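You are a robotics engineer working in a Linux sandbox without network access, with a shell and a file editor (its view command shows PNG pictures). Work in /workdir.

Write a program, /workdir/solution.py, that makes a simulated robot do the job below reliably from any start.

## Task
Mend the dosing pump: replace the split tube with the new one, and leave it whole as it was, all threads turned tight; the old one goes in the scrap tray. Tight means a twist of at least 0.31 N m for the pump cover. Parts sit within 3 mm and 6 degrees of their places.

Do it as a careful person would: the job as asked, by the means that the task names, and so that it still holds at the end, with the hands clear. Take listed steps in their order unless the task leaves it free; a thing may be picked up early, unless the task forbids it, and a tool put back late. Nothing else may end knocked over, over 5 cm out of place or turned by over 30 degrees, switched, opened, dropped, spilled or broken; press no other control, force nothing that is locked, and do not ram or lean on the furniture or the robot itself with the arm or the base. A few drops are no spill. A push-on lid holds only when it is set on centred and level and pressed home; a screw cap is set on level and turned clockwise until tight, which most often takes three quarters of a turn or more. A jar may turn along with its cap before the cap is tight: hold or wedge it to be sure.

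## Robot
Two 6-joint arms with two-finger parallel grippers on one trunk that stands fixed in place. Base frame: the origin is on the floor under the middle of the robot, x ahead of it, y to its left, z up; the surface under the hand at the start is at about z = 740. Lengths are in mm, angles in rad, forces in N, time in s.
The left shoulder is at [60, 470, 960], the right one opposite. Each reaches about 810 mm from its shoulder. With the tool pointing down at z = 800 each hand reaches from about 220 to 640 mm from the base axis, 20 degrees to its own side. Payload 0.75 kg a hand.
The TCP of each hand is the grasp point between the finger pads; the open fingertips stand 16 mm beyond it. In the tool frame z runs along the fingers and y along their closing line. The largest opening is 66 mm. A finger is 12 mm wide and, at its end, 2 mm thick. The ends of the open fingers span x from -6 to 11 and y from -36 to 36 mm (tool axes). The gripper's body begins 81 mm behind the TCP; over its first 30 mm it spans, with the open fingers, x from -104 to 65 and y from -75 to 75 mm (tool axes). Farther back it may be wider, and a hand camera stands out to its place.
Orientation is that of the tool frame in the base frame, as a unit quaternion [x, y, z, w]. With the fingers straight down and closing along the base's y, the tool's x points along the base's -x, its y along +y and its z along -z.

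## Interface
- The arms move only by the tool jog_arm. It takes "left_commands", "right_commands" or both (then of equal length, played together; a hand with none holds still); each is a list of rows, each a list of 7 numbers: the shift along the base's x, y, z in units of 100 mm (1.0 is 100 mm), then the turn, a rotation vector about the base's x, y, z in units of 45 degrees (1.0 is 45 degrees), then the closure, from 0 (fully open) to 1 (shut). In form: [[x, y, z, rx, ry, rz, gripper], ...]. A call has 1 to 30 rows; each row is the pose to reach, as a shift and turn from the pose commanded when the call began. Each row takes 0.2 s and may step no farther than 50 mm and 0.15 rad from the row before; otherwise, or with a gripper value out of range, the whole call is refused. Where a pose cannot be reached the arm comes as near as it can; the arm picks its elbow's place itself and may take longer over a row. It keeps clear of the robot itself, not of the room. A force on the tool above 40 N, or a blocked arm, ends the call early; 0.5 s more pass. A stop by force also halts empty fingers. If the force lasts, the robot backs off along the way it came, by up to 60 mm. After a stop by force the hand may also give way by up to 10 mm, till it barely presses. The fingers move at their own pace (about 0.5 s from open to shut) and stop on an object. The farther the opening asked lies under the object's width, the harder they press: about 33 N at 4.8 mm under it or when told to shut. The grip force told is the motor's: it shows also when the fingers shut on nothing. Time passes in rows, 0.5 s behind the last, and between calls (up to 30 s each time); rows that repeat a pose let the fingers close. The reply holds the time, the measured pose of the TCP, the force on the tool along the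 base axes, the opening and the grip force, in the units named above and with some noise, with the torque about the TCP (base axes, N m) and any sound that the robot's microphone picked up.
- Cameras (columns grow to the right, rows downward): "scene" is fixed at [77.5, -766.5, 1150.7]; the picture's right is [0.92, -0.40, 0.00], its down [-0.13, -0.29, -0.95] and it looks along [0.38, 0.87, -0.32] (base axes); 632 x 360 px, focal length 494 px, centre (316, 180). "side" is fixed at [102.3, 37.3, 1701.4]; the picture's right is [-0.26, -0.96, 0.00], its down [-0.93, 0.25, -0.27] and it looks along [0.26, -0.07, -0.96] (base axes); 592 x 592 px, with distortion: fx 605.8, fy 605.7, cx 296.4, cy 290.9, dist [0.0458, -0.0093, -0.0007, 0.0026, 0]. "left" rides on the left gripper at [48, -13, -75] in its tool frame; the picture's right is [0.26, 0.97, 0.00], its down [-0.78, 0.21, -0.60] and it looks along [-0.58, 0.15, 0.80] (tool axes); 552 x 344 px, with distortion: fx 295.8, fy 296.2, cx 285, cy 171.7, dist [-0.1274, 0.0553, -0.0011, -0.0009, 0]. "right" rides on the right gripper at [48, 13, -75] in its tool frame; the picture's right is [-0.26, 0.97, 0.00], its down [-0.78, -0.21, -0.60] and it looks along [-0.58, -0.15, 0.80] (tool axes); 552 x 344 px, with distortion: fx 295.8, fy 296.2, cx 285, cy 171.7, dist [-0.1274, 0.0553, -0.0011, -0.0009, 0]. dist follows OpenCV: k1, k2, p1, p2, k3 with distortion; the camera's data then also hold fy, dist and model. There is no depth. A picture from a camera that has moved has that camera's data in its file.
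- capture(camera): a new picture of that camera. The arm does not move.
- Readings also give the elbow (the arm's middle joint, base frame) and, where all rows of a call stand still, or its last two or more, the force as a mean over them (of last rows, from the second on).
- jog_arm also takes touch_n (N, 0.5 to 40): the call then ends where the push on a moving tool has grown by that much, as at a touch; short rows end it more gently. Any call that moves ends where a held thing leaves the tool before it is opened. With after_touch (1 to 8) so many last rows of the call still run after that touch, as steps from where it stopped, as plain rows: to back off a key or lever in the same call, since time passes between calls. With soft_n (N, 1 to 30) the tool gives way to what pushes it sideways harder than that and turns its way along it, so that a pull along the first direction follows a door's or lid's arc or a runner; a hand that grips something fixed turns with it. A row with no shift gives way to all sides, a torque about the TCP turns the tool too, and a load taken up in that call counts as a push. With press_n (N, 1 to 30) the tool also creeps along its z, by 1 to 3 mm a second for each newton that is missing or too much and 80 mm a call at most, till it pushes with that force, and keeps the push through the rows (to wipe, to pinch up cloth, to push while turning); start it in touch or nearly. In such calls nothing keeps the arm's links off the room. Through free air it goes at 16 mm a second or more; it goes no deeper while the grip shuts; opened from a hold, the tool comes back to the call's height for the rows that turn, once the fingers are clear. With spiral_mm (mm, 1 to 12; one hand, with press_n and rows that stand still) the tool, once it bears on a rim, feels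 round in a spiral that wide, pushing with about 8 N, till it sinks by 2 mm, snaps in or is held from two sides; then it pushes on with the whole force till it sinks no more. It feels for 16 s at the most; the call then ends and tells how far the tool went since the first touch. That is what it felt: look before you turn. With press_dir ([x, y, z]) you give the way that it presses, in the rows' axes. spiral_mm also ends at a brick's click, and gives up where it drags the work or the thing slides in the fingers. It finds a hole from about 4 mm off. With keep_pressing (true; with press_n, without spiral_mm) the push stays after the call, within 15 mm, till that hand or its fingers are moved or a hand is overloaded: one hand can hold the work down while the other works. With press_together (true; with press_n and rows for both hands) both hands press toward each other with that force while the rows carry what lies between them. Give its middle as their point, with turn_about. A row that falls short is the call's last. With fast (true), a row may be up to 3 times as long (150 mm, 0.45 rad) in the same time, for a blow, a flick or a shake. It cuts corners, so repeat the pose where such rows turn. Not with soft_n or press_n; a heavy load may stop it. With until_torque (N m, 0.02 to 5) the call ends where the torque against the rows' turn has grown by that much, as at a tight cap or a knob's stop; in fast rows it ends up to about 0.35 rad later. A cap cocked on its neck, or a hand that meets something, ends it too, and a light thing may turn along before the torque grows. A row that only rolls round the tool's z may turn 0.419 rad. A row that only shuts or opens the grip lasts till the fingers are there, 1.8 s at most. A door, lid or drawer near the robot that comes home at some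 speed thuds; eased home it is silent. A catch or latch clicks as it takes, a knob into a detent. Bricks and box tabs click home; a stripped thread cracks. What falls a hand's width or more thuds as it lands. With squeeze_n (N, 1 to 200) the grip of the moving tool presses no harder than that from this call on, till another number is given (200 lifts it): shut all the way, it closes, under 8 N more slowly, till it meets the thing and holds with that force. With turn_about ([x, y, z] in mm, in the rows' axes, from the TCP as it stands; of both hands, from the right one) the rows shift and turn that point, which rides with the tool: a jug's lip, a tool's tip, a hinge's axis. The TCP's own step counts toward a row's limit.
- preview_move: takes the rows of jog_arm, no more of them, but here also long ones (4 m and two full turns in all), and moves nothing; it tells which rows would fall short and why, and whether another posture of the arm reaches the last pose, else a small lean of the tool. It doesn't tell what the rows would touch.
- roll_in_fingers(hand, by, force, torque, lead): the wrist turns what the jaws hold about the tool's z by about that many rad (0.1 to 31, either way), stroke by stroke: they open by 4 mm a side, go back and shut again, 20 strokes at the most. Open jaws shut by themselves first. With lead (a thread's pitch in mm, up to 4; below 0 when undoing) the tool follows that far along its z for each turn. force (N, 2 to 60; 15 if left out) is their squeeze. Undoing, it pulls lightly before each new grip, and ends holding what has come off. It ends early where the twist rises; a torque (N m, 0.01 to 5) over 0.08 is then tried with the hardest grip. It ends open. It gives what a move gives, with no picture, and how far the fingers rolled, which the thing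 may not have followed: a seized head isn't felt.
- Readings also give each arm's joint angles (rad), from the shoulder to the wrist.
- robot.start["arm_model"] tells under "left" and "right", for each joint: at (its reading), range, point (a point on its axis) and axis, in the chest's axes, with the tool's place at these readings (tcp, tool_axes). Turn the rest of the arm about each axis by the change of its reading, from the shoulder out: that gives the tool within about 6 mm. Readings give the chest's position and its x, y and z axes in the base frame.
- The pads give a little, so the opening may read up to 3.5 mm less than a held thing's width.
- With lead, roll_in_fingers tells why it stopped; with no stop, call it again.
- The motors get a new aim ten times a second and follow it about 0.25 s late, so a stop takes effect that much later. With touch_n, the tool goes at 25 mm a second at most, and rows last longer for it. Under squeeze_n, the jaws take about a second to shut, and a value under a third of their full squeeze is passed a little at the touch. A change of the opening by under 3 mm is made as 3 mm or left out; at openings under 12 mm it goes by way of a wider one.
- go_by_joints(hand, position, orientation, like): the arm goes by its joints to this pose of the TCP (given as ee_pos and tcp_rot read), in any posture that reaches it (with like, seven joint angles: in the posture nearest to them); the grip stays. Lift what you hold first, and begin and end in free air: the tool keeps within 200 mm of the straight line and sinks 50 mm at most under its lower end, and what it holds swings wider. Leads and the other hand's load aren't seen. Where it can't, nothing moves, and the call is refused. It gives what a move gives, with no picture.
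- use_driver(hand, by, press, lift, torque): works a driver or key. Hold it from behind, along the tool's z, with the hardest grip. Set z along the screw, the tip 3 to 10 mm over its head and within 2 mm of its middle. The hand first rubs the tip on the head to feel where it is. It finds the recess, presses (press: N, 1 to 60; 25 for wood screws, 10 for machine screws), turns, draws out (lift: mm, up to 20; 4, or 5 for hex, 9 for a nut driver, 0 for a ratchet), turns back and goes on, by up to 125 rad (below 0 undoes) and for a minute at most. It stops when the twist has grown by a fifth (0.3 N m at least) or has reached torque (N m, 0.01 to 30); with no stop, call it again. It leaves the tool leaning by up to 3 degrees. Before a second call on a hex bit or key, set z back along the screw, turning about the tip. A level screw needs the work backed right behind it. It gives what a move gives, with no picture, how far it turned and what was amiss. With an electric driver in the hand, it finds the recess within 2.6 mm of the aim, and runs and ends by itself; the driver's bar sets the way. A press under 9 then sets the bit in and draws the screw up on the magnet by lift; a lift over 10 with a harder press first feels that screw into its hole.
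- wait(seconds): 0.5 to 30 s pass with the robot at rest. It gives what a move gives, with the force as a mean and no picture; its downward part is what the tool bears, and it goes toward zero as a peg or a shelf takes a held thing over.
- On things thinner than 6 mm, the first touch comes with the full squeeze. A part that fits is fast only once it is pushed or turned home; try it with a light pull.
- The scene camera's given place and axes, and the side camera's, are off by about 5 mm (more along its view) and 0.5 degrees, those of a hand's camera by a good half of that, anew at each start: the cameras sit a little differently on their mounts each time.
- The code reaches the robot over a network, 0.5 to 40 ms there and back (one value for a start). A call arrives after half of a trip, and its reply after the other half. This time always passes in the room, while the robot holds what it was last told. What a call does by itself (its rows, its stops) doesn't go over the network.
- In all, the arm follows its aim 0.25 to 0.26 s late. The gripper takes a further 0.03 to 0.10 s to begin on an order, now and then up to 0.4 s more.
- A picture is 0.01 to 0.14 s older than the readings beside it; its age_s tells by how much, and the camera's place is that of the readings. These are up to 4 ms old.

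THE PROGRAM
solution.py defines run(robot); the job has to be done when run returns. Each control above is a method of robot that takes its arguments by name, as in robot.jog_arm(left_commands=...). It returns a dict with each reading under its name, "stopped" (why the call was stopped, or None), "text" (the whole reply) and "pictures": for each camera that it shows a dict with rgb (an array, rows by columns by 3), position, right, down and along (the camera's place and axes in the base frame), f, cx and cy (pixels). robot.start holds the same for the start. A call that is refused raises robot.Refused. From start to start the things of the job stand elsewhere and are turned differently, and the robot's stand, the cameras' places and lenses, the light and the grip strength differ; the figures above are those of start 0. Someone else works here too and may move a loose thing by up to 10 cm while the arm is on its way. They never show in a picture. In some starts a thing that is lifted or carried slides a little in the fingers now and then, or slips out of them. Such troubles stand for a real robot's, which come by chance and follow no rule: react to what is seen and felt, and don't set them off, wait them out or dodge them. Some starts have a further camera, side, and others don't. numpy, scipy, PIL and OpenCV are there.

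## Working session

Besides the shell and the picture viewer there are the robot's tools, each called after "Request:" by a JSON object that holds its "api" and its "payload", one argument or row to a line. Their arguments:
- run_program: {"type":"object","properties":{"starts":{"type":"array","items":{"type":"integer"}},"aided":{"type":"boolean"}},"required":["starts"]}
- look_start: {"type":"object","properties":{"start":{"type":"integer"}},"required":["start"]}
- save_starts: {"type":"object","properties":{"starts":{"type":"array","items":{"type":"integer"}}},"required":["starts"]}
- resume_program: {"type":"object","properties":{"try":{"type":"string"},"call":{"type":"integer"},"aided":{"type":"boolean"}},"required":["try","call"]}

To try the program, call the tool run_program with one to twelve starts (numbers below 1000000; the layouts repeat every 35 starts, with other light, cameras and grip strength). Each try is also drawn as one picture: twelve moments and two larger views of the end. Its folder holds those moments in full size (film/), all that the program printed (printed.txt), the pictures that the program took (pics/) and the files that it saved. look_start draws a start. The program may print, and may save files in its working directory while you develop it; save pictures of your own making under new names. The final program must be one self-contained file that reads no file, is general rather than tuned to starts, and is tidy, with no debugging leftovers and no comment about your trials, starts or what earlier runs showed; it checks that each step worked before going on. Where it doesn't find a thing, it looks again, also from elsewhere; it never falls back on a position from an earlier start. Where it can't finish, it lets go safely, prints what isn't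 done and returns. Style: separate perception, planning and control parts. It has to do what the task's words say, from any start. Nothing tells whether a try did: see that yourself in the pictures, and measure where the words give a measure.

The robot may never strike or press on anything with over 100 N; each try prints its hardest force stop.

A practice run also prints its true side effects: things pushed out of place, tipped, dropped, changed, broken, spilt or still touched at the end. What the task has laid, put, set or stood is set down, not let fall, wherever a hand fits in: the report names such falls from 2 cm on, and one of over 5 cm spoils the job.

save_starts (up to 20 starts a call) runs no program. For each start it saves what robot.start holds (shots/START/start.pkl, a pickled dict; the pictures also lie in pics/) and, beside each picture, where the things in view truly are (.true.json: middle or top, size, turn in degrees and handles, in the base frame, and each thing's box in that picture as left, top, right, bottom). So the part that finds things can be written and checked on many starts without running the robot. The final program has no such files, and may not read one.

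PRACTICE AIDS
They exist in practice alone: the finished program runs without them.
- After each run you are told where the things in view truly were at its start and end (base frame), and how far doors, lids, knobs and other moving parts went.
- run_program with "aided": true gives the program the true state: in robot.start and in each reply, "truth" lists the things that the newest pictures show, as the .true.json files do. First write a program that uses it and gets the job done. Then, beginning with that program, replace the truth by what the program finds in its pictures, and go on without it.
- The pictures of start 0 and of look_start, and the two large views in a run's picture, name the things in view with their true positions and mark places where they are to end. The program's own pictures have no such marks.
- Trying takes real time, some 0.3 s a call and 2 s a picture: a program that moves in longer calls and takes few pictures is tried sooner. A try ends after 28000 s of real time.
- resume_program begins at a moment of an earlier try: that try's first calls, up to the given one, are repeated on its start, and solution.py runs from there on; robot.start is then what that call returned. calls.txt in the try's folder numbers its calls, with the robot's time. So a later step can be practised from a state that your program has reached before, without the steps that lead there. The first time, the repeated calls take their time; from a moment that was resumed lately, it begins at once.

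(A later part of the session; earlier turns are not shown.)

```bash
cd /workdir && sed -n 1,480p solution.py
```

```text
"""Mend the dosing pump: replace its split tube with the new one.

The cover is unscrewed and set aside with the rotor, the split tube goes into
the scrap tray, and new tube, rotor and cover go back into the pump.

The parts are found in the hand cameras' pictures by their colours and outlines.
The arms are soft, so every close move is corrected by a new picture.

Lengths are in mm and angles in rad; a pose is a 4 x 4 matrix in the base frame.
"""
from collections import namedtuple
from contextlib import suppress
from itertools import groupby, product, takewhile

import cv2
import numpy as np
from scipy.ndimage import binary_propagation, maximum_filter
from scipy.spatial import ConvexHull
from scipy.spatial.transform import Rotation


class Setback(Exception):
    """A step did not work out."""


class Slip(Setback):
    """A part left the fingers at about a pose."""

    def __init__(self, part, last_pose):
        super().__init__(f"the {part.name} slipped out of the fingers")
        self.part, self.last_pose = part, last_pose


# =============================================================================
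# Geometry
# =============================================================================

TOOL_DOWN = np.diag([-1.0, 1.0, -1.0])


def pose(position=(0, 0, 0), rotation=None):
    m = np.eye(4)
    m[:3, 3] = position
    if rotation is not None:
        m[:3, :3] = rotation
    return m


def turn(vector):
    return Rotation.from_rotvec(vector).as_matrix()


def rotvec(m):
    return Rotation.from_matrix(m[:3, :3]).as_rotvec()


def upright(position, yaw=0.0):
    return pose(position, turn((0, 0, yaw)))


def lifted(height, yaw=0.0):
    return upright((0, 0, height), yaw)


def moved(m, shift):
    return pose(m[:3, 3] + shift, m[:3, :3])


def at_height(m, height):
    return moved(m, (0, 0, height - m[2, 3]))


def pivoted(m, vector, centre):
    """The pose m turned by a rotation vector about a point."""
    rotation = turn(vector)
    return pose(centre - rotation @ centre, rotation) @ m


def inverse(m):
    return pose(-m[:3, :3].T @ m[:3, 3], m[:3, :3].T)


def rigid(m):
    """The pose without the rounding errors that build up in long products."""
    return pose(m[:3, 3], turn(rotvec(m)))


def apply(m, points):
    return np.asarray(points) @ m[:3, :3].T + m[:3, 3]


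def length(v):
    return np.linalg.norm(v, axis=-1)


def unit(v):
    return np.asarray(v, float) / length(v)[..., None]


def wrap(angle):
    return (angle + np.pi) % (2 * np.pi) - np.pi


def lean_and_yaw(m):
    """Splits a rotation into a turn about the vertical and a lean that follows it."""
    axis = np.cross((0, 0, 1), m[:3, 2])
    lean = axis / max(length(axis), 1e-9) * np.arctan2(length(axis), m[2, 2])
    level = turn(-lean) @ m[:3, :3]
    return lean, np.arctan2(level[1, 0], level[0, 0])


def tilt_of(m):
    return length(lean_and_yaw(m)[0])


def yaw_of(m):
    return lean_and_yaw(m)[1]


def facing(m, like):
    """The pose m or its half turn, whichever points more like another pose."""
    return m if m[:3, 0] @ like[:3, 0] > 0 else m @ lifted(0, np.pi)


def aim(position, yaw=0.0, lean=(0, 0, 0)):
    """A pose of the tool with the fingers pointing down."""
    return pose(position, turn(lean) @ turn((0, 0, yaw)) @ TOOL_DOWN)


def box(x, y, z, rounding=0.0):
    signs = np.array(list(product((-1, 1), repeat=3)))
    bevel = unit(list(product((0, 1), repeat=3))[1:]) - 1
    corners = np.array(list(product(x, y, z)), float)
    return np.unique((corners[:, None] + rounding * signs[:, None] * bevel).reshape(-1, 3), axis=0)


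def prism(radius, z, sides, centre=(0, 0)):
    angles = (np.arange(sides) + 0.5) * 2 * np.pi / sides
    return np.array([(centre[0] + radius * np.cos(a), centre[1] + radius * np.sin(a), h)
                     for h in z for a in angles])


def hose(path, radius):
    """The straight pieces of a round hose along a level path."""
    steps = unit(np.diff(path, axis=0))
    side = unit(np.cross(np.vstack([steps[:1], steps[:-1] + steps[1:], steps[-1:]]), (0, 0, 1)))
    angles = np.linspace(0, 2 * np.pi, 12, endpoint=False)[:, None]
    rings = [point + radius * (np.cos(angles) * s + np.sin(angles) * (0, 0, 1))
             for point, s in zip(path, side)]
    return [np.vstack(pair) for pair in zip(rings, rings[1:])]


def curved_wall(radii, z, degrees, pieces):
    angles = np.radians(np.linspace(*degrees, pieces + 1))
    return [np.array([(r * np.cos(a), r * np.sin(a), h) for a in pair for r in radii for h in z])
            for pair in zip(angles, angles[1:])]


class Shape:
    """A body made of convex solids, each given as (material, corner points).

    A glossy face mirrors its surroundings when the cosine of the view on it is below gloss; it then counts as unseen.
    """

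    def __init__(self, solids, gloss=0.0):
        self.gloss = gloss
        self.materials = np.array([material for material, _ in solids])
        self.points = np.vstack([points for _, points in solids])
        self.centres = np.array([points.mean(0) for _, points in solids])
        self.radii = [length(points - points.mean(0)).max() for _, points in solids]
        self.faces, edges = [], []
        for index, (_, points) in enumerate(solids):
            hull = ConvexHull(points)
            self.faces.append(np.unique(hull.equations.round(5), axis=0))
            normal = hull.equations[:, :3]
            for face, corner in product(range(len(normal)), range(3)):
                other = hull.neighbors[face, corner]
                if other > face and normal[face] @ normal[other] < 0.99999:
                    ends = points[np.delete(hull.simplices[face], corner)]
                    edges.append((ends, normal[[face, other]], index))
        self.edge_ends, self.edge_normals, self.edge_solid = map(np.array, zip(*edges))

    def cast(self, origin, rays):
        """How far along each ray the body is met, and in which material."""
        depth, material = np.full(len(rays), np.inf), np.zeros(len(rays), int)
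        squares = (rays * rays).sum(1)
        for faces, centre, radius, stuff in zip(self.faces, self.centres - origin, self.radii, self.materials):
            near = np.flatnonzero((rays @ centre) ** 2 >= (centre @ centre - radius ** 2) * squares)
            if len(near):
                slope = rays[near] @ faces[:, :3].T
                reach = -(faces[:, :3] @ origin + faces[:, 3]) / np.where(np.abs(slope) < 1e-12, 1e-12, slope)
                entry = np.arange(len(near)), np.where(slope < 0, reach, -np.inf).argmax(1)
                enter = reach[entry].clip(0)
                hit = (enter < np.where(slope >= 0, reach, np.inf).min(1)) & (enter < depth[near])
                hit &= slope[entry] ** 2 >= self.gloss ** 2 * squares[near]
                depth[near[hit]], material[near[hit]] = enter[hit], stuff
        return depth, material

    def clearance(self, points):
        """About how near the nearest of the points comes to the body."""
        return min((points @ faces[:, :3].T + faces[:, 3]).max(1).min() for faces in self.faces)


# =============================================================================
# The parts and the hand
# =============================================================================
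# The pump's frame lies on top of its body, in the middle of the ring; the tube's
# block points along -y. A part that sits in its place has this same frame.

TABLE_Z, TRAY_Z, PUMP_Z = 740.0, 745.0, 807.0
PITCH, THREAD_TURN = 4.0, 2 * np.pi
THREAD_START = 4.0      # height of the cover when it lies loose on its thread
TIGHTENING = 0.3        # how far a cover that is just tight can still be turned on
FLIP = pose((0, 0, 36), turn((np.pi, 0, 0)))    # stands the rotor on its knob, or back on its hub
FULL_OPENING = 66.0

WHITE, GREY, BLACK, FINGER, BROWN, CREAM, YELLOW, BLUE, STEEL, RED = range(10)
COLOURS = np.array([(0.92, 0.92, 0.92), (0.56, 0.575, 0.61), (0.21, 0.215, 0.225), (0.11, 0.11, 0.11),
                    (0.5, 0.37, 0.26), (0.91, 0.885, 0.77), (0.82, 0.7, 0.27), (0.18, 0.33, 0.63),
                    (0.65, 0.68, 0.7), (0.83, 0.23, 0.2)])


class Part:
    """A thing of the job.

    foot: height of its underside in its own frame.
    twofold: whether it looks the same after a half turn.
    radius: how much room it takes on the table.
    droop: how far below its foot its rim may hang when it slides in the fingers.
    blur: how far its edges may seem to lie off its outline (px).
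    proof: the share of its outline that has to be found in a picture.
    handle, grips: where the fingers take it, and the hand's yaws there (degrees; at 0 they close along y).
    width, opening: its thickness there, and how far the fingers open for it.
    """

    def __init__(self, name, solids, foot=0.0, twofold=False, radius=0.0, droop=0.0, gloss=0.0, blur=0.6, proof=0.45,
                 handle=(0, 0, 0), grips=(0, 180), width=0.0, opening=FULL_OPENING):
        self.name, self.shape, self.foot, self.twofold = name, Shape(solids, gloss), foot, twofold
        self.radius, self.blur, self.proof = radius, blur, proof
        self.handle, self.grips, self.width, self.opening = np.array(handle, float), np.radians(grips), width, opening
        low, high = self.shape.points.min(0), self.shape.points.max(0)
        self.middle, self.size = (low + high) / 2, high - low
        self.bulk = np.vstack([self.shape.points, prism(radius, (foot - droop,), 16)])

    def clamped(self, held):
        """Its pose in the tool's frame once the pads have centred it and lie flat on it."""
        face = max((held[:3, :3] @ turn((0, 0, yaw))[:, 1] for yaw in self.grips), key=lambda normal: normal[1])
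        handle = apply(held, self.handle)
        return moved(pivoted(held, np.cross(face, (0, 1, 0)), handle), (0, -handle[1], 0))


def pump_solids():
    ring = curved_wall((37, 43.1), (0, 25.7), (-40.5, 220.5), 20)
    divider = box((-9.7, 9.7), (-42, -36.4), (0, 25.7))
    guides = [box(x, (-82, -60.5), (0, 8)) for x in ((31.5, 35.8), (-35.8, -31.5))]
    return ([(GREY, box((-65, 65), (-87.5, 57.5), (-60, 0), 4.3)),
             (STEEL, box((-3.4, 3.4), (-3.4, 3.4), (18.5, 19)))]
            + [(BLACK, solid) for solid in ring + [divider] + guides])


def tube_solids(material):
    loop = [(29.7 * np.cos(a), 29.7 * np.sin(a)) for a in np.radians(np.linspace(-38.1, 218.1, 19))]
    path = np.array([(x, y, 5.4) for x, y in [(21, -64.5), (21, -26)] + loop + [(-21, -26), (-21, -64.5)]])
    block = box((-30, 30), (-79, -64.5), (0, 32.2), 2)
    return [(material, solid) for solid in [block] + hose(path, 5)]


def rotor_solids():
    pins = [(STEEL, prism(2.5, (18, 18.3), 12, (x, 0))) for x in (-18, 18)]
    return [(YELLOW, prism(31.8, (14.5, 18), 40)), (YELLOW, prism(10.7, (18, 36), 10))] + pins


def overturned_rotor_solids():
    rollers = [(WHITE, prism(6.6, (2.5, 14.5), 16, (x, 0))) for x in (-17, 17)]
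    hub = (YELLOW, box((-8.5, 8.5), (-8.5, 8.5), (0, 14.5)))
    return [(material, apply(FLIP, points)) for material, points in rotor_solids() + rollers + [hub]]


def scrap_tray_solids():
    sides = [box(x, (-105, 105), (0, 30)) for x in ((-57.5, -54.5), (54.5, 57.5))]
    ends = [box((-57.5, 57.5), y, (0, 30)) for y in ((-105, -102), (102, 105))]
    return [(RED, solid) for solid in [box((-57.5, 57.5), (-105, 105), (0, 4))] + sides + ends]


PUMP = Part("pump", pump_solids(), foot=TRAY_Z - PUMP_Z)
SCRAP_TRAY = Part("scrap tray", scrap_tray_solids(), twofold=True)
# The detergent pack stands tall beside the work and is known by its red top.
PACK = Part("pack", [(RED, box((-46, 46), (-59.5, 59.5), (-1, 0))), (WHITE, box((-54, 54), (-67, 67), (-165, -8)))],
            foot=-160, twofold=True, radius=110, proof=0.78)
OLD_TUBE = Part("split tube", tube_solids(BROWN), handle=(0, -71.75, 26), width=14, opening=34)
NEW_TUBE = Part("new tube", tube_solids(CREAM), handle=(0, -71.75, 26), width=14, opening=34)
# The rotor's knob has ten flats; the fingers take two of them.
ROTOR = Part("rotor", rotor_solids(), twofold=True, radius=32, proof=0.58,
             handle=(0, 0, 37), grips=(-18, 18, 162, 198), width=20, opening=38)
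OVERTURNED = Part("overturned rotor", overturned_rotor_solids(), twofold=True, radius=32, proof=0.62,
                  handle=(0, 0, 40), width=17, opening=38)
# The cover is clear, so only its blue wing is modelled. Seen edge-on, the wing's sides mostly mirror the light.
WING = [(BLUE, box((-30, 30), (-5.6, 5.6), (43.5, 66), 2.4))]
MATT_WING = Shape(WING)
COVER = Part("cover", WING, foot=19, twofold=True, radius=48, droop=10, gloss=0.14, blur=2.5, proof=0.68,
             handle=(0, 0, 63), width=11, opening=40)

# One finger in the tool's frame, measured from its pad.
BLADE = np.array([(-0.85, 0.06, 16.1), (9.1, 0.06, 16.1), (-0.85, 1.92, 16.1), (9.1, 1.92, 16.1),
                  (-21.05, 5.63, -40), (20.25, 13.6, -40), (-21.05, 25, -40), (20.25, 26.45, -40)])
KNUCKLE = np.array([(x, y, z) for y in (9, 25) for x, z in
                    ((14, -30), (21, -37), (28, -45), (30, -52), (27, -60), (20, -72), (-10, -72), (-10, -36))]
                   + [(-25, 6, -42), (-25, 8, -72), (8, 5.5, -40)])
BLADES = {side: Shape([(FINGER, BLADE * (1, side, 1))]) for side in (1, -1)}
KNUCKLES = {side: Shape([(FINGER, KNUCKLE * (1, side, 1))]) for side in (1, -1)}
GRIPPER_BODY = np.array(list(product(np.linspace(-104, 65, 12), np.linspace(-75, 75, 11), (-81, -111))))


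def placed_fingers(shapes, tool, opening):
    return [(shape, tool @ pose((0, side * opening / 2, 0))) for side, shape in shapes.items()]


def hand_points(opening):
    """Points on the fingers and on the gripper's body, in the tool's frame."""
    finger = np.vstack([np.linspace(BLADE[:4], BLADE[4:], 6).reshape(-1, 3), KNUCKLE]) + (0, opening / 2, 0)
    return np.vstack([finger, finger * (1, -1, 1), GRIPPER_BODY])


# =============================================================================
# Perception
# =============================================================================

def tints(shades):
    return shades[..., 1:] / (shades[..., :1] + 0.15)


# A shade is: brightness, yellow against blue, red against green.
OPPONENT = np.array([(1 / 3, 1 / 3, 1 / 3), (0.5, 0.5, -1), (1, -1, 0)])
SHADES = COLOURS @ OPPONENT.T
TINTS = tints(SHADES)

# How an outline is fitted: how far edges are sought in each round (px), and
# how far the pose is expected to be off (x, y, z and the turns about them).
Search = namedtuple("Search", "reaches spread")
WIDE = Search((22, 15, 10, 7, 5, 3, 2.5), (30, 30, 30, 0.05, 0.05, 0.15))
ASKEW = Search(WIDE.reaches, (30, 30, 30, 0.2, 0.2, 0.15))
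NEAR = Search((10, 7, 5, 3, 2.5), (3, 3, 3, 0.006, 0.006, 0.03))
STEADY = Search(NEAR.reaches, (3, 3, 0.5, 0.003, 0.003, 0.02))
NUDGED = Search(WIDE.reaches, (10, 10, 0.5, 0.003, 0.003, 0.08))
CENTRED = Search(WIDE.reaches, (1, 1, 0.3, 0.003, 0.003, 0.2))
LEVEL = Search(WIDE.reaches, (30, 30, 10, 0.005, 0.005, 0.15))
HUNG = Search((14, 10, 7, 4, 3), (1, 1, 1, 0.03, 0.05, 0.1))
HELD = Search((26, 18, 12, 8, 5, 3, 2.5), (8, 0.7, 8, 0.01, 0.12, 0.02))
HELD_FAST = Search(HELD.reaches, (8, 0.7, 8, 0.005, 0.005, 0.02))

# The grid on which the table is searched.
CELL = 3.0
TABLE_GRID = np.stack(np.meshgrid(np.arange(150, 720, CELL), np.arange(-570, 570, CELL)), -1)
YAWS = np.radians(np.arange(0, 360, 9))
TIPS = [0.55 * np.array([np.cos(yaw), np.sin(yaw), 0]) for yaw in YAWS[::4]]    # leans of a disc on its rim

Outline = namedtuple("Outline", "points normals inner outer")
Fit = namedtuple("Fit", "pose edges share colour")


class Picture:
    """A picture freed of its colour cast, with its camera and the fingers in it."""

    def __init__(self, data, camera=None, fingers=()):
        self.camera, self.fingers = camera, list(fingers)
        self.focal = np.array([data["f"], data.get("fy", data["f"])])
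        self.centre = np.array([data["cx"], data["cy"]])
        self.distortion = np.array(data.get("dist", np.zeros(5)), float)
        rgb = np.asarray(data["rgb"], np.float32)
        self.size = np.array(rgb.shape[1::-1])
        smooth = cv2.GaussianBlur(rgb, (0, 0), 1.2)[::2, ::2].reshape(-1, 3)
        low, high = smooth.min(1), smooth.max(1)
        greys = smooth[(low > 45) & (high < 248) & (low > 0.68 * high)]
        cast = np.ones(3)
        if len(greys) > 100:
            greys = greys[greys.mean(1) >= np.median(greys.mean(1))]
            cast = np.median(greys / greys.mean(1, keepdims=True), axis=0)
        white = np.percentile(smooth.mean(1), 93) + 1
        self.shades = (np.minimum(rgb / cast, 255 / cast.max()) / white @ OPPONENT.T).astype(np.float32)
        self.uncovered = np.ones(rgb.shape[:2], np.float32)
        for shape, m in self.fingers:
            self.cover(shape, m)

    def cover(self, shape, m):
        """Marks the pixels that a convex body hides."""
        corners = self.pixels(flat(apply(m, shape.points))).clip(-3000, 3000).astype(np.int32)
        cv2.fillConvexPoly(self.uncovered, cv2.convexHull(corners), 0)

    def pixels(self, xy):
        """Where points of the plane at depth 1 appear."""
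        x, y = xy[..., 0], xy[..., 1]
        k1, k2, p1, p2, k3 = self.distortion
        r2 = np.minimum(x * x + y * y, 2.5)
        radial = 1 + r2 * (k1 + r2 * (k2 + r2 * k3))
        bent = np.stack([x * radial + 2 * p1 * x * y + p2 * (r2 + 2 * x * x),
                         y * radial + 2 * p2 * x * y + p1 * (r2 + 2 * y * y)], -1)
        return bent * self.focal + self.centre

    def contains(self, xy):
        pixels = self.pixels(xy)
        return ((pixels > 4) & (pixels < self.size - 5)).all(-1)

    def sample(self, image, xy):
        pixels = self.pixels(xy).astype(np.float32)
        return cv2.remap(image, pixels[..., 0], pixels[..., 1], cv2.INTER_LINEAR,
                         borderMode=cv2.BORDER_REPLICATE)

    def read(self, image, points):
        """An image's values at a grid of points in the base frame; 0 where they are hidden."""
        xy = flat(apply(inverse(self.camera), points))
        return self.sample(np.float32(image * self.uncovered), xy) * self.contains(xy)

    def shows(self, part, m):
        """Whether most of a part would be in view."""
        lattice = part.middle + part.size * np.array(list(product(np.linspace(-0.5, 0.5, 5), repeat=3)))
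        return self.read(1, apply(m, lattice)[None]).mean() > 0.7


def likeness(shades, material):
    """How much shades look like a material, from 0 to 1. A strong colour is known mainly by its hue."""
    strength, seen = length(TINTS[material]), tints(shades)
    seen = seen / np.maximum(length(seen) / np.maximum(strength, 0.7), 1)[..., None]
    light = (shades[..., 0] - SHADES[material, 0]) / (0.1 + 0.2 * SHADES[material, 0]) / (1 + 2 * strength ** 2)
    tint = length(seen - TINTS[material]) / (0.035 + 0.25 * strength)
    return np.exp(-0.5 * (light ** 2 + tint ** 2))


def flat(points):
    """Points in the camera's frame, projected on the plane at depth 1."""
    return points[..., :2] / np.maximum(points[..., 2:], 1e-3)


def render(bodies, xy):
    """Depth and material seen along rays; bodies are (shape, pose in the camera's frame)."""
    rays = np.c_[xy, np.ones(len(xy))]
    depth, material = np.full(len(rays), np.inf), np.full(len(rays), WHITE)
    for shape, m in bodies:
        back = inverse(m)
        reach, stuff = shape.cast(back[:3, 3], rays @ back[:3, :3].T)
        nearer = reach < depth
        depth[nearer], material[nearer] = reach[nearer], stuff[nearer]
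    return depth, material


def silhouette(picture, shape, m):
    """Points every few pixels round each solid of a shape, with outward normals and materials."""
    sight = unit(inverse(m)[:3, 3] - shape.edge_ends.mean(1))
    front = np.einsum("efk,ek->ef", shape.edge_normals, sight) > shape.gloss
    ends = apply(m, shape.edge_ends)
    rim = (front[:, 0] != front[:, 1]) & (ends[..., 2] > 8).all(1)
    a, b, solid = ends[rim, 0], ends[rim, 1], shape.edge_solid[rim]
    along = flat(b) - flat(a)
    size = length(along) * picture.focal[0] + 1e-9
    marks = np.arange(1.5, size.sum(), 3.0)
    edge = np.searchsorted(np.cumsum(size), marks)
    t = 1 - (np.cumsum(size)[edge] - marks) / size[edge]
    a, b, solid = a[edge], b[edge], solid[edge]
    t = t * a[:, 2] / (t * a[:, 2] + (1 - t) * b[:, 2])
    points = a + t[:, None] * (b - a)
    normals = unit(along[edge, ::-1] * (1, -1))
    normals *= np.sign(((flat(points) - flat(apply(m, shape.centres[solid]))) * normals).sum(1))[:, None]
    shown = picture.contains(flat(points))
    return points[shown], normals[shown], shape.materials[solid[shown]]


def visible_outline(picture, bodies, others):
    """The part of the bodies' outline that is in view and has another material beside it."""
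    points, normals, inner = map(np.concatenate, zip(*(silhouette(picture, *body) for body in bodies)))
    beside = np.vstack([flat(points) + normals * step / picture.focal[0] for step in (-3, -0.3, 1, 3)])
    depth, material = (values.reshape(4, -1) for values in render(bodies + others, beside))
    keep = (material[1] == inner) & (depth[1] > points[:, 2] - 6)
    keep &= (material[2] != inner) & (depth[2] > points[:, 2] - 4) & (material[3] == material[2])
    keep &= (inner == FINGER) | ((material[0] != FINGER) & (material[2] != FINGER))
    return Outline(points[keep], normals[keep], inner[keep], material[2, keep])


def find_edges(picture, outline, reach):
    """How far outside each point of an outline the picture has a fitting edge (px), and how clearly."""
    steps = np.arange(-reach - 1.5, reach + 1.6, 0.5)
    across = flat(outline.points)[:, None] + steps[:, None] * outline.normals[:, None] / picture.focal[0]
```

```bash
cd /workdir && sed -n 480,900p solution.py
```

```text
    across = flat(outline.points)[:, None] + steps[:, None] * outline.normals[:, None] / picture.focal[0]
    along = outline.normals[:, None, ::-1] * (1, -1) / picture.focal[0]
    profile = sum(picture.sample(picture.shades, across + k * along) for k in (-1, 0, 1)) / 3
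    change = (profile[:, :-4] + profile[:, 1:-3] - profile[:, 3:-1] - profile[:, 4:]) / 2
    level = (profile[:, :-4, 0] + profile[:, 4:, 0]) / 2 + 0.15
    tint = TINTS[outline.inner] - TINTS[outline.outer]
    contrast = length(tint)[:, None]
    colour = np.einsum("ijk,ik->ij", change[..., 1:], tint / np.maximum(contrast, 0.18) ** 2)
    light = change[..., 0] * np.sign(SHADES[outline.inner, :1] - SHADES[outline.outer, :1])
    strength = (colour + np.maximum(light, -0.6 * light) * np.where(contrast > 0.1, 0.5, 1)) / level
    own = TINTS[outline.inner][:, None]
    alike = np.exp(-0.5 * (length(tints(profile) - own) / (0.15 + 0.4 * length(own))) ** 2)
    beyond = np.pad(alike[:, 7:], ((0, 0), (0, 3)), mode="edge")
    strength *= alike[:, :-4] * (1 - 0.8 * beyond * (np.minimum(length(own), 1.5 * contrast) > 0.5))
    steps = steps[3:-3]
    before, here, after = strength[:, :-2], strength[:, 1:-1], strength[:, 2:]
    peaks = np.where((here >= before) & (here > after), here, 0)
    best = np.arange(len(peaks)), (peaks * np.exp(-0.5 * (steps / (0.9 * reach)) ** 2)).argmax(1)
    bend = np.minimum(before[best] - 2 * here[best] + after[best], -1e-6)
    offsets = steps[best[1]] + 0.25 * np.clip((before[best] - after[best]) / bend, -2, 2)
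    return offsets, np.clip((peaks[best] - 0.04) / 0.2, 0, 1)


def fit_outline(picture, group, guess, others, search, frame=None, blur=0.6):
    """Moves a group of (shape, offset) from a guessed pose till its outline lies on the picture's edges.

    All poses are in the camera's frame; the search's spread counts along and about the given frame.
    blur is how far a true edge may lie off the outline (px).
    """
    frame = guess if frame is None else frame
    prior = np.diag(1 / np.square(search.spread))
    shift, m = np.zeros(6), guess
    for reach in search.reaches:
        outline = visible_outline(picture, [(shape, m @ offset) for shape, offset in group], others)
        if len(outline.points) < 15:
            return Fit(m, 0, 0.0, 0.0)
        offsets, clarity = find_edges(picture, outline, reach)
        slope = np.c_[outline.normals, -(outline.normals * flat(outline.points)).sum(1)]
        slope *= picture.focal[0] / outline.points[:, 2:]
        lever = np.cross(outline.points - apply(frame, shift[:3]), slope)
        jacobian = np.c_[slope @ frame[:3, :3], lever @ frame[:3, :3]]
        step = np.zeros(6)
        for scale in np.geomspace(reach, max(blur, reach / 5), 8):
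            weights = clarity / (1 + ((offsets - jacobian @ step) / scale) ** 2) ** 2 * (1.25 / reach) ** 2
            step = np.linalg.solve(jacobian.T * weights @ jacobian + prior,
                                   jacobian.T * weights @ offsets - prior @ shift)
        shift += step
        m = frame @ pose(shift[:3], turn(shift[3:])) @ inverse(frame) @ guess
    matched = (np.abs(offsets - jacobian @ step) < blur + 0.6) & (clarity > 0.2)
    inside = flat(outline.points) + (jacobian @ step - 2.5)[:, None] * outline.normals / picture.focal[0]
    colour = likeness(picture.sample(picture.shades, inside[None])[0], outline.inner)
    return Fit(m, len(matched), matched.mean(), colour.mean())


def table_grid(height):
    return np.dstack([TABLE_GRID, np.full(TABLE_GRID.shape[:2], height)])


def top_view(group):
    """A group's surface from above, as layers of (material, height, mask that sets it against its surround)."""
    steps = np.arange(-40, 41) * CELL
    above = pose((0, 0, 1e4), np.diag([1.0, -1.0, -1.0]))
    rays = np.stack(np.meshgrid(steps, -steps), -1).reshape(-1, 2) / 1e4
    depth, material = (values.reshape(81, 81) for values in render([(s, above @ m) for s, m in group], rays))
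    layers = []
    for stuff, storey in product(set(material.flat) - {WHITE}, range(6)):
        cells = (material == stuff) & (np.round((1e4 - depth) / 14) == storey)
        beside = (cv2.dilate(np.uint8(cells), np.ones((7, 7))) > 0) & (material != stuff)
        if cells.sum() > 25:
            layers.append((stuff, 1e4 - np.median(depth[cells]), cells / cells.sum() - beside / max(beside.sum(), 1)))
    return layers


def match_colours(picture, group, height):
    """The few upright poses at a height where the picture has most nearly the colours of a group."""
    shades = cv2.GaussianBlur(picture.shades, (0, 0), 1.0)
    scores = np.zeros(YAWS.shape + TABLE_GRID.shape[:2], np.float32)
    for material, above, mask in top_view(group):
        plan = picture.read(likeness(shades, material), table_grid(height + above))
        for score, yaw in zip(scores, YAWS):
            turned = cv2.warpAffine(mask, cv2.getRotationMatrix2D((40, 40), -np.degrees(yaw), 1), mask.shape)
            score += cv2.filter2D(plan, -1, turned, borderType=cv2.BORDER_CONSTANT)
    peaks = np.argwhere((scores == maximum_filter(scores, (5, 15, 15), mode="wrap")) & (scores > 0.6 * scores.max()))
    peaks = sorted(peaks, key=lambda peak: -scores[tuple(peak)])[:6]
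    return [upright((*TABLE_GRID[row, column], height), YAWS[yaw]) for yaw, row, column in peaks]


def bare_table(picture):
    """The cells of the table's grid in which the picture shows neither edges nor colour."""
    shades = cv2.GaussianBlur(picture.shades, (0, 0), 1.2)
    slope = np.hypot(*np.gradient(np.log(shades[..., 0] + 0.15)))
    coloured = length(tints(shades)) > 0.15
    busy = binary_propagation(coloured | (slope > 0.07), mask=coloured | (slope > 0.028))
    return picture.read(cv2.erode(np.uint8(~busy), np.ones((3, 3))), table_grid(TABLE_Z + 3)) > 0.9


def calibrate_mount(data, nominal, opening):
    """The hand camera's pose in the tool's frame, from how it sees the fingers."""
    picture, tool = Picture(data), inverse(nominal)
    blades = placed_fingers(BLADES, np.eye(4), opening)
    for reaches in ((30, 24, 18, 12), (8, 5, 3, 3)):
        search = Search(reaches, (4, 4, 4, 0.006, 0.006, 0.006))
        fit = fit_outline(picture, blades, tool, placed_fingers(KNUCKLES, tool, opening), search)
        tool = fit.pose
    return inverse(tool) if fit.share > 0.4 else nominal


def turned_to_pins(picture, rotor, others):
    """The rotor's pose turned about its axis so that its two pins lie on the pale spots of the disc."""
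    angles = np.radians(np.arange(-90, 270, 3))
    circle = apply(rotor, np.c_[18 * np.cos(angles), 18 * np.sin(angles), np.full(len(angles), 18.3)])
    shown = picture.contains(flat(circle))
    shown &= render([(ROTOR.shape, rotor)] + others, flat(circle))[0] > circle[:, 2] - 2
    shades = picture.sample(picture.shades, flat(circle)[None])[0]
    yellow = np.where(shown, tints(shades)[:, 0], 0)
    pale = np.where(shown, np.minimum(np.roll(yellow, 5), np.roll(yellow, -5)) - yellow, 0).clip(0)
    score = (pale + np.roll(pale, 1) + np.roll(pale, -1)).reshape(2, -1).sum(0)
    return rotor @ lifted(0, angles[score.argmax()]) if score.max() > 0.25 else rotor


def shows_rollers(picture, m):
    """Whether the pale ends of the rollers are seen where an overturned rotor would have them."""
    ends = np.array([prism(3.5, (33.5,), 8, (x, 0)) for x in (-17, 17)])
    return picture.read(length(tints(picture.shades)) < 0.25, apply(m, ends)).mean() > 0.8


class Scene:
    """Where the parts were last seen. The mounted ones sit in the pump and move with it."""

    def __init__(self):
        self.poses = {}
        self.mounted = [OLD_TUBE, ROTOR, COVER]
        self.rotor_fell = False

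    def group(self, part):
        """The parts that move with a part, with their poses in its frame."""
        members = [part] + (self.mounted if part is PUMP else [])
        return {member: inverse(self.poses[part]) @ self.poses[member] if part in self.poses else np.eye(4)
                for member in members}

    def put(self, part, m):
        self.poses.update({member: rigid(m @ offset) for member, offset in self.group(part).items()})

    def flip_rotor(self):
        """Goes back to knowing the overturned rotor as the rotor, upside down."""
        if OVERTURNED in self.poses:
            self.poses[ROTOR] = self.poses.pop(OVERTURNED) @ FLIP

    def unmount(self, *parts):
        self.mounted = [part for part in self.mounted if part not in parts]

    def in_pump(self, part):
        return inverse(self.poses[PUMP]) @ self.poses[part]

    def is_on_pump(self, part, within=10):
        x, y, z = self.in_pump(part)[:3, 3]
        return np.hypot(x, y) < within and abs(z) < 25

    def has_stayed(self, part, before):
        return length(apply(before, part.middle) - apply(self.poses[part], part.middle)) < 25

    def is_inside_pump(self, part, m):
        middle = apply(inverse(self.poses.get(PUMP, np.eye(4))) @ m, [part.middle])
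        return part is not PUMP and PUMP.shape.clearance(np.maximum(middle, (-np.inf, -np.inf, PUMP.foot / 2))) < -10

    def is_scrapped(self, part):
        points = apply(inverse(self.poses[SCRAP_TRAY]) @ self.poses[part], part.shape.points)
        return (np.abs(points) < SCRAP_TRAY.shape.points.max(0) + (3, 3, 20)).all()

    def top_of(self, part):
        return apply(self.poses[part], part.shape.points)[:, 2].max()

    def fit(self, picture, part, guess, search, frame=None):
        view, group = inverse(picture.camera), self.group(part)
        others = picture.fingers + [(other.shape, view @ m) for other, m in self.poses.items() if other not in group]
        if part is PUMP and COVER in group:
            others.append((COVER.shape, view @ guess @ group.pop(COVER)))
        bodies = [(member.shape, offset) for member, offset in group.items()]
        frame = view @ (guess if frame is None else frame)
        fit = fit_outline(picture, bodies, view @ guess, others, search, frame, part.blur)
        if part is COVER and fit.share < 0.85:
            matt = fit_outline(picture, [(MATT_WING, np.eye(4))], view @ guess, others, search, frame, part.blur)
            fit = matt if matt.share > fit.share else fit
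        if part is ROTOR:
            fit = fit_outline(picture, bodies, turned_to_pins(picture, fit.pose, others), others, NEAR)
        return fit._replace(pose=picture.camera @ fit.pose)

    def accept(self, part, fits, share=None):
        """Takes the first fit that shows the part, or a later one that is clearly better.

        Shadows falsify colours, so a better outline makes up for a wrong colour.
        """
        share = share or part.proof
        fits = [fit for fit in fits if fit.edges >= 30 and fit.share > share + 0.15 * (fit.colour < 0.12)]

        def merit(fit):
            shown = min(1, 2 * fit.edges / max(other.edges for other in fits))
            return shown * (fit.share + 0.3 * fit.colour) + 0.08 * (fit is fits[0]) - 0.15 * tilt_of(fit.pose)

        if fits:
            m = max(fits, key=merit).pose
            self.put(part, facing(m, self.poses.get(part, m)) if part.twofold else m)
        return bool(fits)

    def fits_near(self, picture, part, guess):
        if part in (PUMP, SCRAP_TRAY, PACK):
            return [self.fit(picture, part, guess, WIDE)]
        level = pivoted(guess, -lean_and_yaw(guess)[0], apply(guess, part.middle))
        return [self.fit(picture, part, level, LEVEL), self.fit(picture, part, guess, ASKEW)]

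    def fits_anywhere(self, picture, part):
        group = [(member.shape, offset) for member, offset in self.group(part).items()]
        heights = [TRAY_Z - part.foot]
        if part in self.poses and self.poses[part][2, 3] > heights[0] + 30:
            heights.append(PUMP_Z + 5)
        guesses = [guess for height in heights for guess in match_colours(picture, group, height)]
        fits = [fit for guess in guesses if picture.shows(part, guess) for fit in self.fits_near(picture, part, guess)]
        if part is OLD_TUBE and picture.shows(part, self.poses[PUMP]):
            fits += self.fits_perched(picture, part)
        return [fit for fit in fits
                if fit.share > part.proof + 0.07 and fit.colour > 0.12 and not self.is_inside_pump(part, fit.pose)]

    def fits_perched(self, picture, part):
        """Fits of a part that has dropped askew into the pump."""
        raised = self.poses[PUMP] @ lifted(8)
        return [self.fit(picture, part, pivoted(raised, tip / 2, apply(raised, part.middle)), ASKEW) for tip in TIPS]

    def fits_fallen(self, picture, part, yaws=(0,)):
        """Fits of a round part that has come to rest level or on its rim."""
        places = match_colours(picture, [(part.shape, np.eye(4))], TRAY_Z - part.foot)[:3]
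        guesses = [pivoted(m @ lifted(0, yaw), tip, apply(m, part.middle))
                   for m in places if picture.shows(part, m) for yaw, tip in product(yaws, TIPS + [np.zeros(3)])]
        fits = [self.fit(picture, part, guess, ASKEW) for guess in guesses]
        return [fit for fit in fits if abs(apply(fit.pose, part.shape.points)[:, 2].min() - TRAY_Z) < 15]

    def find(self, picture, part):
        """Seeks a part where it was last seen, and in the whole picture unless it plainly is there."""
        if part is ROTOR and self.rotor_fell and self.find_overturned(picture):
            raise Setback("the rotor lies upside down")
        fits = self.fits_near(picture, part, self.poses[part]) if part in self.poses else []
        if not any(fit.share > part.proof + 0.27 and fit.edges > 50 and fit.colour > 0.25 for fit in fits):
            fits += self.fits_anywhere(picture, part)
        return self.accept(part, fits) or part is ROTOR and self.accept(part, self.fits_fallen(picture, part), 0.8)

    def find_overturned(self, picture):
        rotor = self.poses.pop(ROTOR)
        fits = self.fits_fallen(picture, OVERTURNED, YAWS[:20:5])
        if not self.accept(OVERTURNED, [fit for fit in fits if shows_rollers(picture, fit.pose)], share=0.72):
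            self.poses[ROTOR] = rotor
        return OVERTURNED in self.poses

    def find_offered(self, picture, part):
        """Seeks a part in the other hand, whose readings may be centimetres off."""
        guesses = [self.poses[part] @ pose((x, y, 0)) for x, y in product((0, -18, 18, -36, 36), repeat=2)]
        return self.accept(part, [self.fit(picture, part, guess, WIDE) for guess in guesses])

    def find_cover_on_pump(self, picture, wound):
        """Seeks the cover level on its thread; one that is hardly wound on may lie in another pose on the pump."""
        height = THREAD_START * np.clip(1 - wound / THREAD_TURN, 0, 1)
        guess = self.poses[PUMP] @ lifted(height, yaw_of(self.in_pump(COVER)))
        return (self.accept(COVER, [self.fit(picture, COVER, guess, CENTRED)], share=0.6 if wound > 0.6 else 0.85)
                or self.find(picture, COVER) and self.is_on_pump(COVER))

    def refine(self, picture, part):
        """Measures a part that was just seen from about the same place."""
        fits = [self.fit(picture, part, self.poses[part], STEADY if part is COVER else NEAR)]
        if fits[0].share < 0.6:
            fits += self.fits_near(picture, part, self.poses[part])
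        return self.accept(part, fits, share=0.45)

    def refine_pump(self, picture):
        """Measures the pump under a held part, which hides much of it."""
        fits = [self.fit(picture, PUMP, self.poses[PUMP], STEADY)]
        if fits[0].share < PUMP.proof:
            fits.append(self.fit(picture, PUMP, self.poses[PUMP], NUDGED))
        return self.accept(PUMP, fits, share=0.24)

    def refine_held(self, picture, part, tool):
        """Measures a part in the fingers. The narrow wing shows only large tilts of the cover."""
        searches = (HELD_FAST, HELD) if part is COVER else (HELD,)
        return self.accept(part, [self.fit(picture, part, self.poses[part], search, tool) for search in searches])

    def find_swung(self, picture, part, tool):
        """Seeks a held part that has swung round between the pads."""
        guesses = [pivoted(self.poses[part], angle * tool[:3, 1], tool[:3, 3]) for angle in np.linspace(-1.5, 1.5, 13)]
        return self.accept(part, [self.fit(picture, part, guess, HELD, tool) for guess in guesses], share=0.85)

    def hangs_on_rotor(self, picture, tube):
        """Whether the tube is seen under the raised rotor rather than down in the pump."""
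        up = self.fit(picture, tube, facing(self.poses[ROTOR], self.poses[PUMP]), HUNG)
        down = self.fit(picture, tube, self.poses[PUMP] @ lifted(2), HUNG)
        return up.share * up.colour > down.share * down.colour

    def room(self, picture):
        """How far each cell of the table's grid lies from all that is seen or known to be there."""
        bare = np.uint8(bare_table(picture))
        for part, m in self.poses.items():
            cells = (apply(m, part.bulk)[:, :2] - TABLE_GRID[0, 0]) / CELL
            cv2.fillConvexPoly(bare, cv2.convexHull(np.int32(cells.round())), 0)
        return cv2.distanceTransform(np.pad(bare, 1), cv2.DIST_L2, 5)[1:-1, 1:-1] * CELL


# =============================================================================
# Planning
# =============================================================================

WRIST = 199.7           # from the TCP back to the middle of the wrist
SPAN_LIMIT = 600.0      # from the shoulder to the wrist, with the elbow still bent
ELBOW_LIMIT = 0.24
ROLL_LIMIT = 2.95
LEAN_LIMIT = 0.85       # keeps the gripper's body off the table

Choice = namedtuple("Choice", "arm hold half_turn")


def wrist_of(tool):
    return tool[:3, 3] - WRIST * tool[:3, 2]


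def straight_path(start, goal, turns=0, step=30, angle=0.12):
    """Poses that lead the wrist along a straight line; the tool turns the short way plus some full turns."""
    (lean, yaw), (last_lean, last_yaw) = (lean_and_yaw(m @ pose(rotation=TOOL_DOWN)) for m in (start, goal))
    way, tipping = wrist_of(goal) - wrist_of(start), length(last_lean - lean)
    turning = wrap(last_yaw - yaw) + 2 * np.pi * turns
    count = int(max((length(way) + WRIST * tipping) / step, (tipping + abs(turning)) / angle)) + 1
    poses = []
    for t in np.linspace(0, 1, count + 1)[1:]:
        tool = aim((0, 0, 0), yaw + t * turning, lean + t * (last_lean - lean))
        poses.append(moved(tool, wrist_of(start) + t * way - wrist_of(tool)))
    return poses


class Kinematics:
    """The joints of one arm."""

    def __init__(self, start, side):
        model = start["arm_model"][side]
        self.used = [index for index, axis in enumerate(model["axis"]) if np.any(axis)]
        self.zero, self.ranges = np.array(model["at"])[self.used], np.array(model["range"])[self.used]
        self.points = np.array(model["point"])[self.used] + start["chest position"]
        self.axes = unit(np.array(model["axis"])[self.used])
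        self.tool = pose(np.add(model["tcp"], start["chest position"]),
                         Rotation.from_matrix(np.transpose(model["tool_axes"])).as_matrix())
        self.shoulder = self.points[1]
        self.outward = np.sign(self.shoulder[1])

    def chain(self, joints):
        """The tool's pose, and each joint's axis with a point on it."""
        m, axes, points = np.eye(4), [], []
        for point, axis, rotation in zip(self.points, self.axes, turn(self.axes * (joints - self.zero)[:, None])):
            axes.append(m[:3, :3] @ axis)
            points.append(apply(m, point))
            m = m @ pose(point - rotation @ point, rotation)
        return m @ self.tool, np.array(axes), np.array(points)

    def forward(self, joints):
        return self.chain(joints)[0]

    def refine(self, goal, joints):
        """The joint angles for a pose near that of the given ones; the elbow stays bent even if they fall short."""
        for _ in range(40):
            tool, axes, points = self.chain(joints)
            error = np.r_[goal[:3, 3] - tool[:3, 3], WRIST * rotvec(goal @ inverse(tool))]
            jacobian = np.c_[np.cross(axes, tool[:3, 3] - points), WRIST * axes].T
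            for elbow_damping in (2, 1e12):
                damping = np.diag((2, 2, elbow_damping, 2, 2, 2))
                step = np.linalg.solve(jacobian.T @ jacobian + damping, jacobian.T @ error)
                if joints[2] > ELBOW_LIMIT or step[2] > 0:
                    break
            joints = joints + step / max(1, np.abs(step).max() / 0.3)
            joints[2] = max(joints[2], ELBOW_LIMIT)
            if np.abs(step).max() < 5e-5:
                break
        return joints

    def follow(self, goal, joints):
        """The joint angles that the short way to a pose would end in if the roll joint had no stop."""
        for waypoint in straight_path(self.forward(joints), goal, step=200, angle=0.8):
            joints = self.refine(waypoint, joints)
        return joints

    def solve(self, goal, joints):
        joints = self.follow(goal, joints)
        return np.r_[joints[:5], wrap(joints[5])]

    def path(self, start, goal, joints):
        """A straight path from a pose with these joint angles; a wide turn avoids the roll joint's stop."""
        roll = self.roll_of(self.follow(goal, joints))
        return straight_path(start, goal, round(roll / (2 * np.pi)) if abs(roll - self.roll_of(joints)) > 0.2 else 0)

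    def sag(self, joints):
        """How far the arm's weight bends each joint away from its command."""
        tool, _, points = self.chain(joints)
        outward = unit((wrist_of(tool) - self.shoulder) * (1, 1, 0))
        to_tool, to_wrist = (tool[:3, 3] - points) @ outward, (wrist_of(tool) - points) @ outward
        return -1e-3 * ((0, 0.03, 0.018, 0, 0, 0) * to_wrist + (0, 0.01, 0.01, 0, 0.03, 0) * to_tool
                        + (0, 0, 0, 0, 2, 0))

    def roll_of(self, joints):
        """The last joint's angle, counted clockwise from above."""
        return joints[5] * np.sign(self.axes[5] @ self.tool[:3, 2])

    def span(self, tool):
        return length(wrist_of(tool) - self.shoulder)

    def within_reach(self, tool, centre=None):
        """The pose, leaning outward about the TCP or another point by as little as lets the arm reach it."""
        axis = unit(np.cross(tool[:3, 3] - self.shoulder, (0, 0, 1)))
        for _ in range(200):
            if self.span(tool) <= SPAN_LIMIT:
                break
            tool = pivoted(tool, 0.004 * axis, tool[:3, 3] if centre is None else centre)
        return tool

    def allows(self, tool):
        tool = self.within_reach(tool)
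        joints = self.solve(tool, self.zero)
        margin = np.minimum(joints - self.ranges[:, 0], self.ranges[:, 1] - joints)
        return margin.min() > 0.2 and length(self.forward(joints)[:3, 3] - tool[:3, 3]) < 1
```

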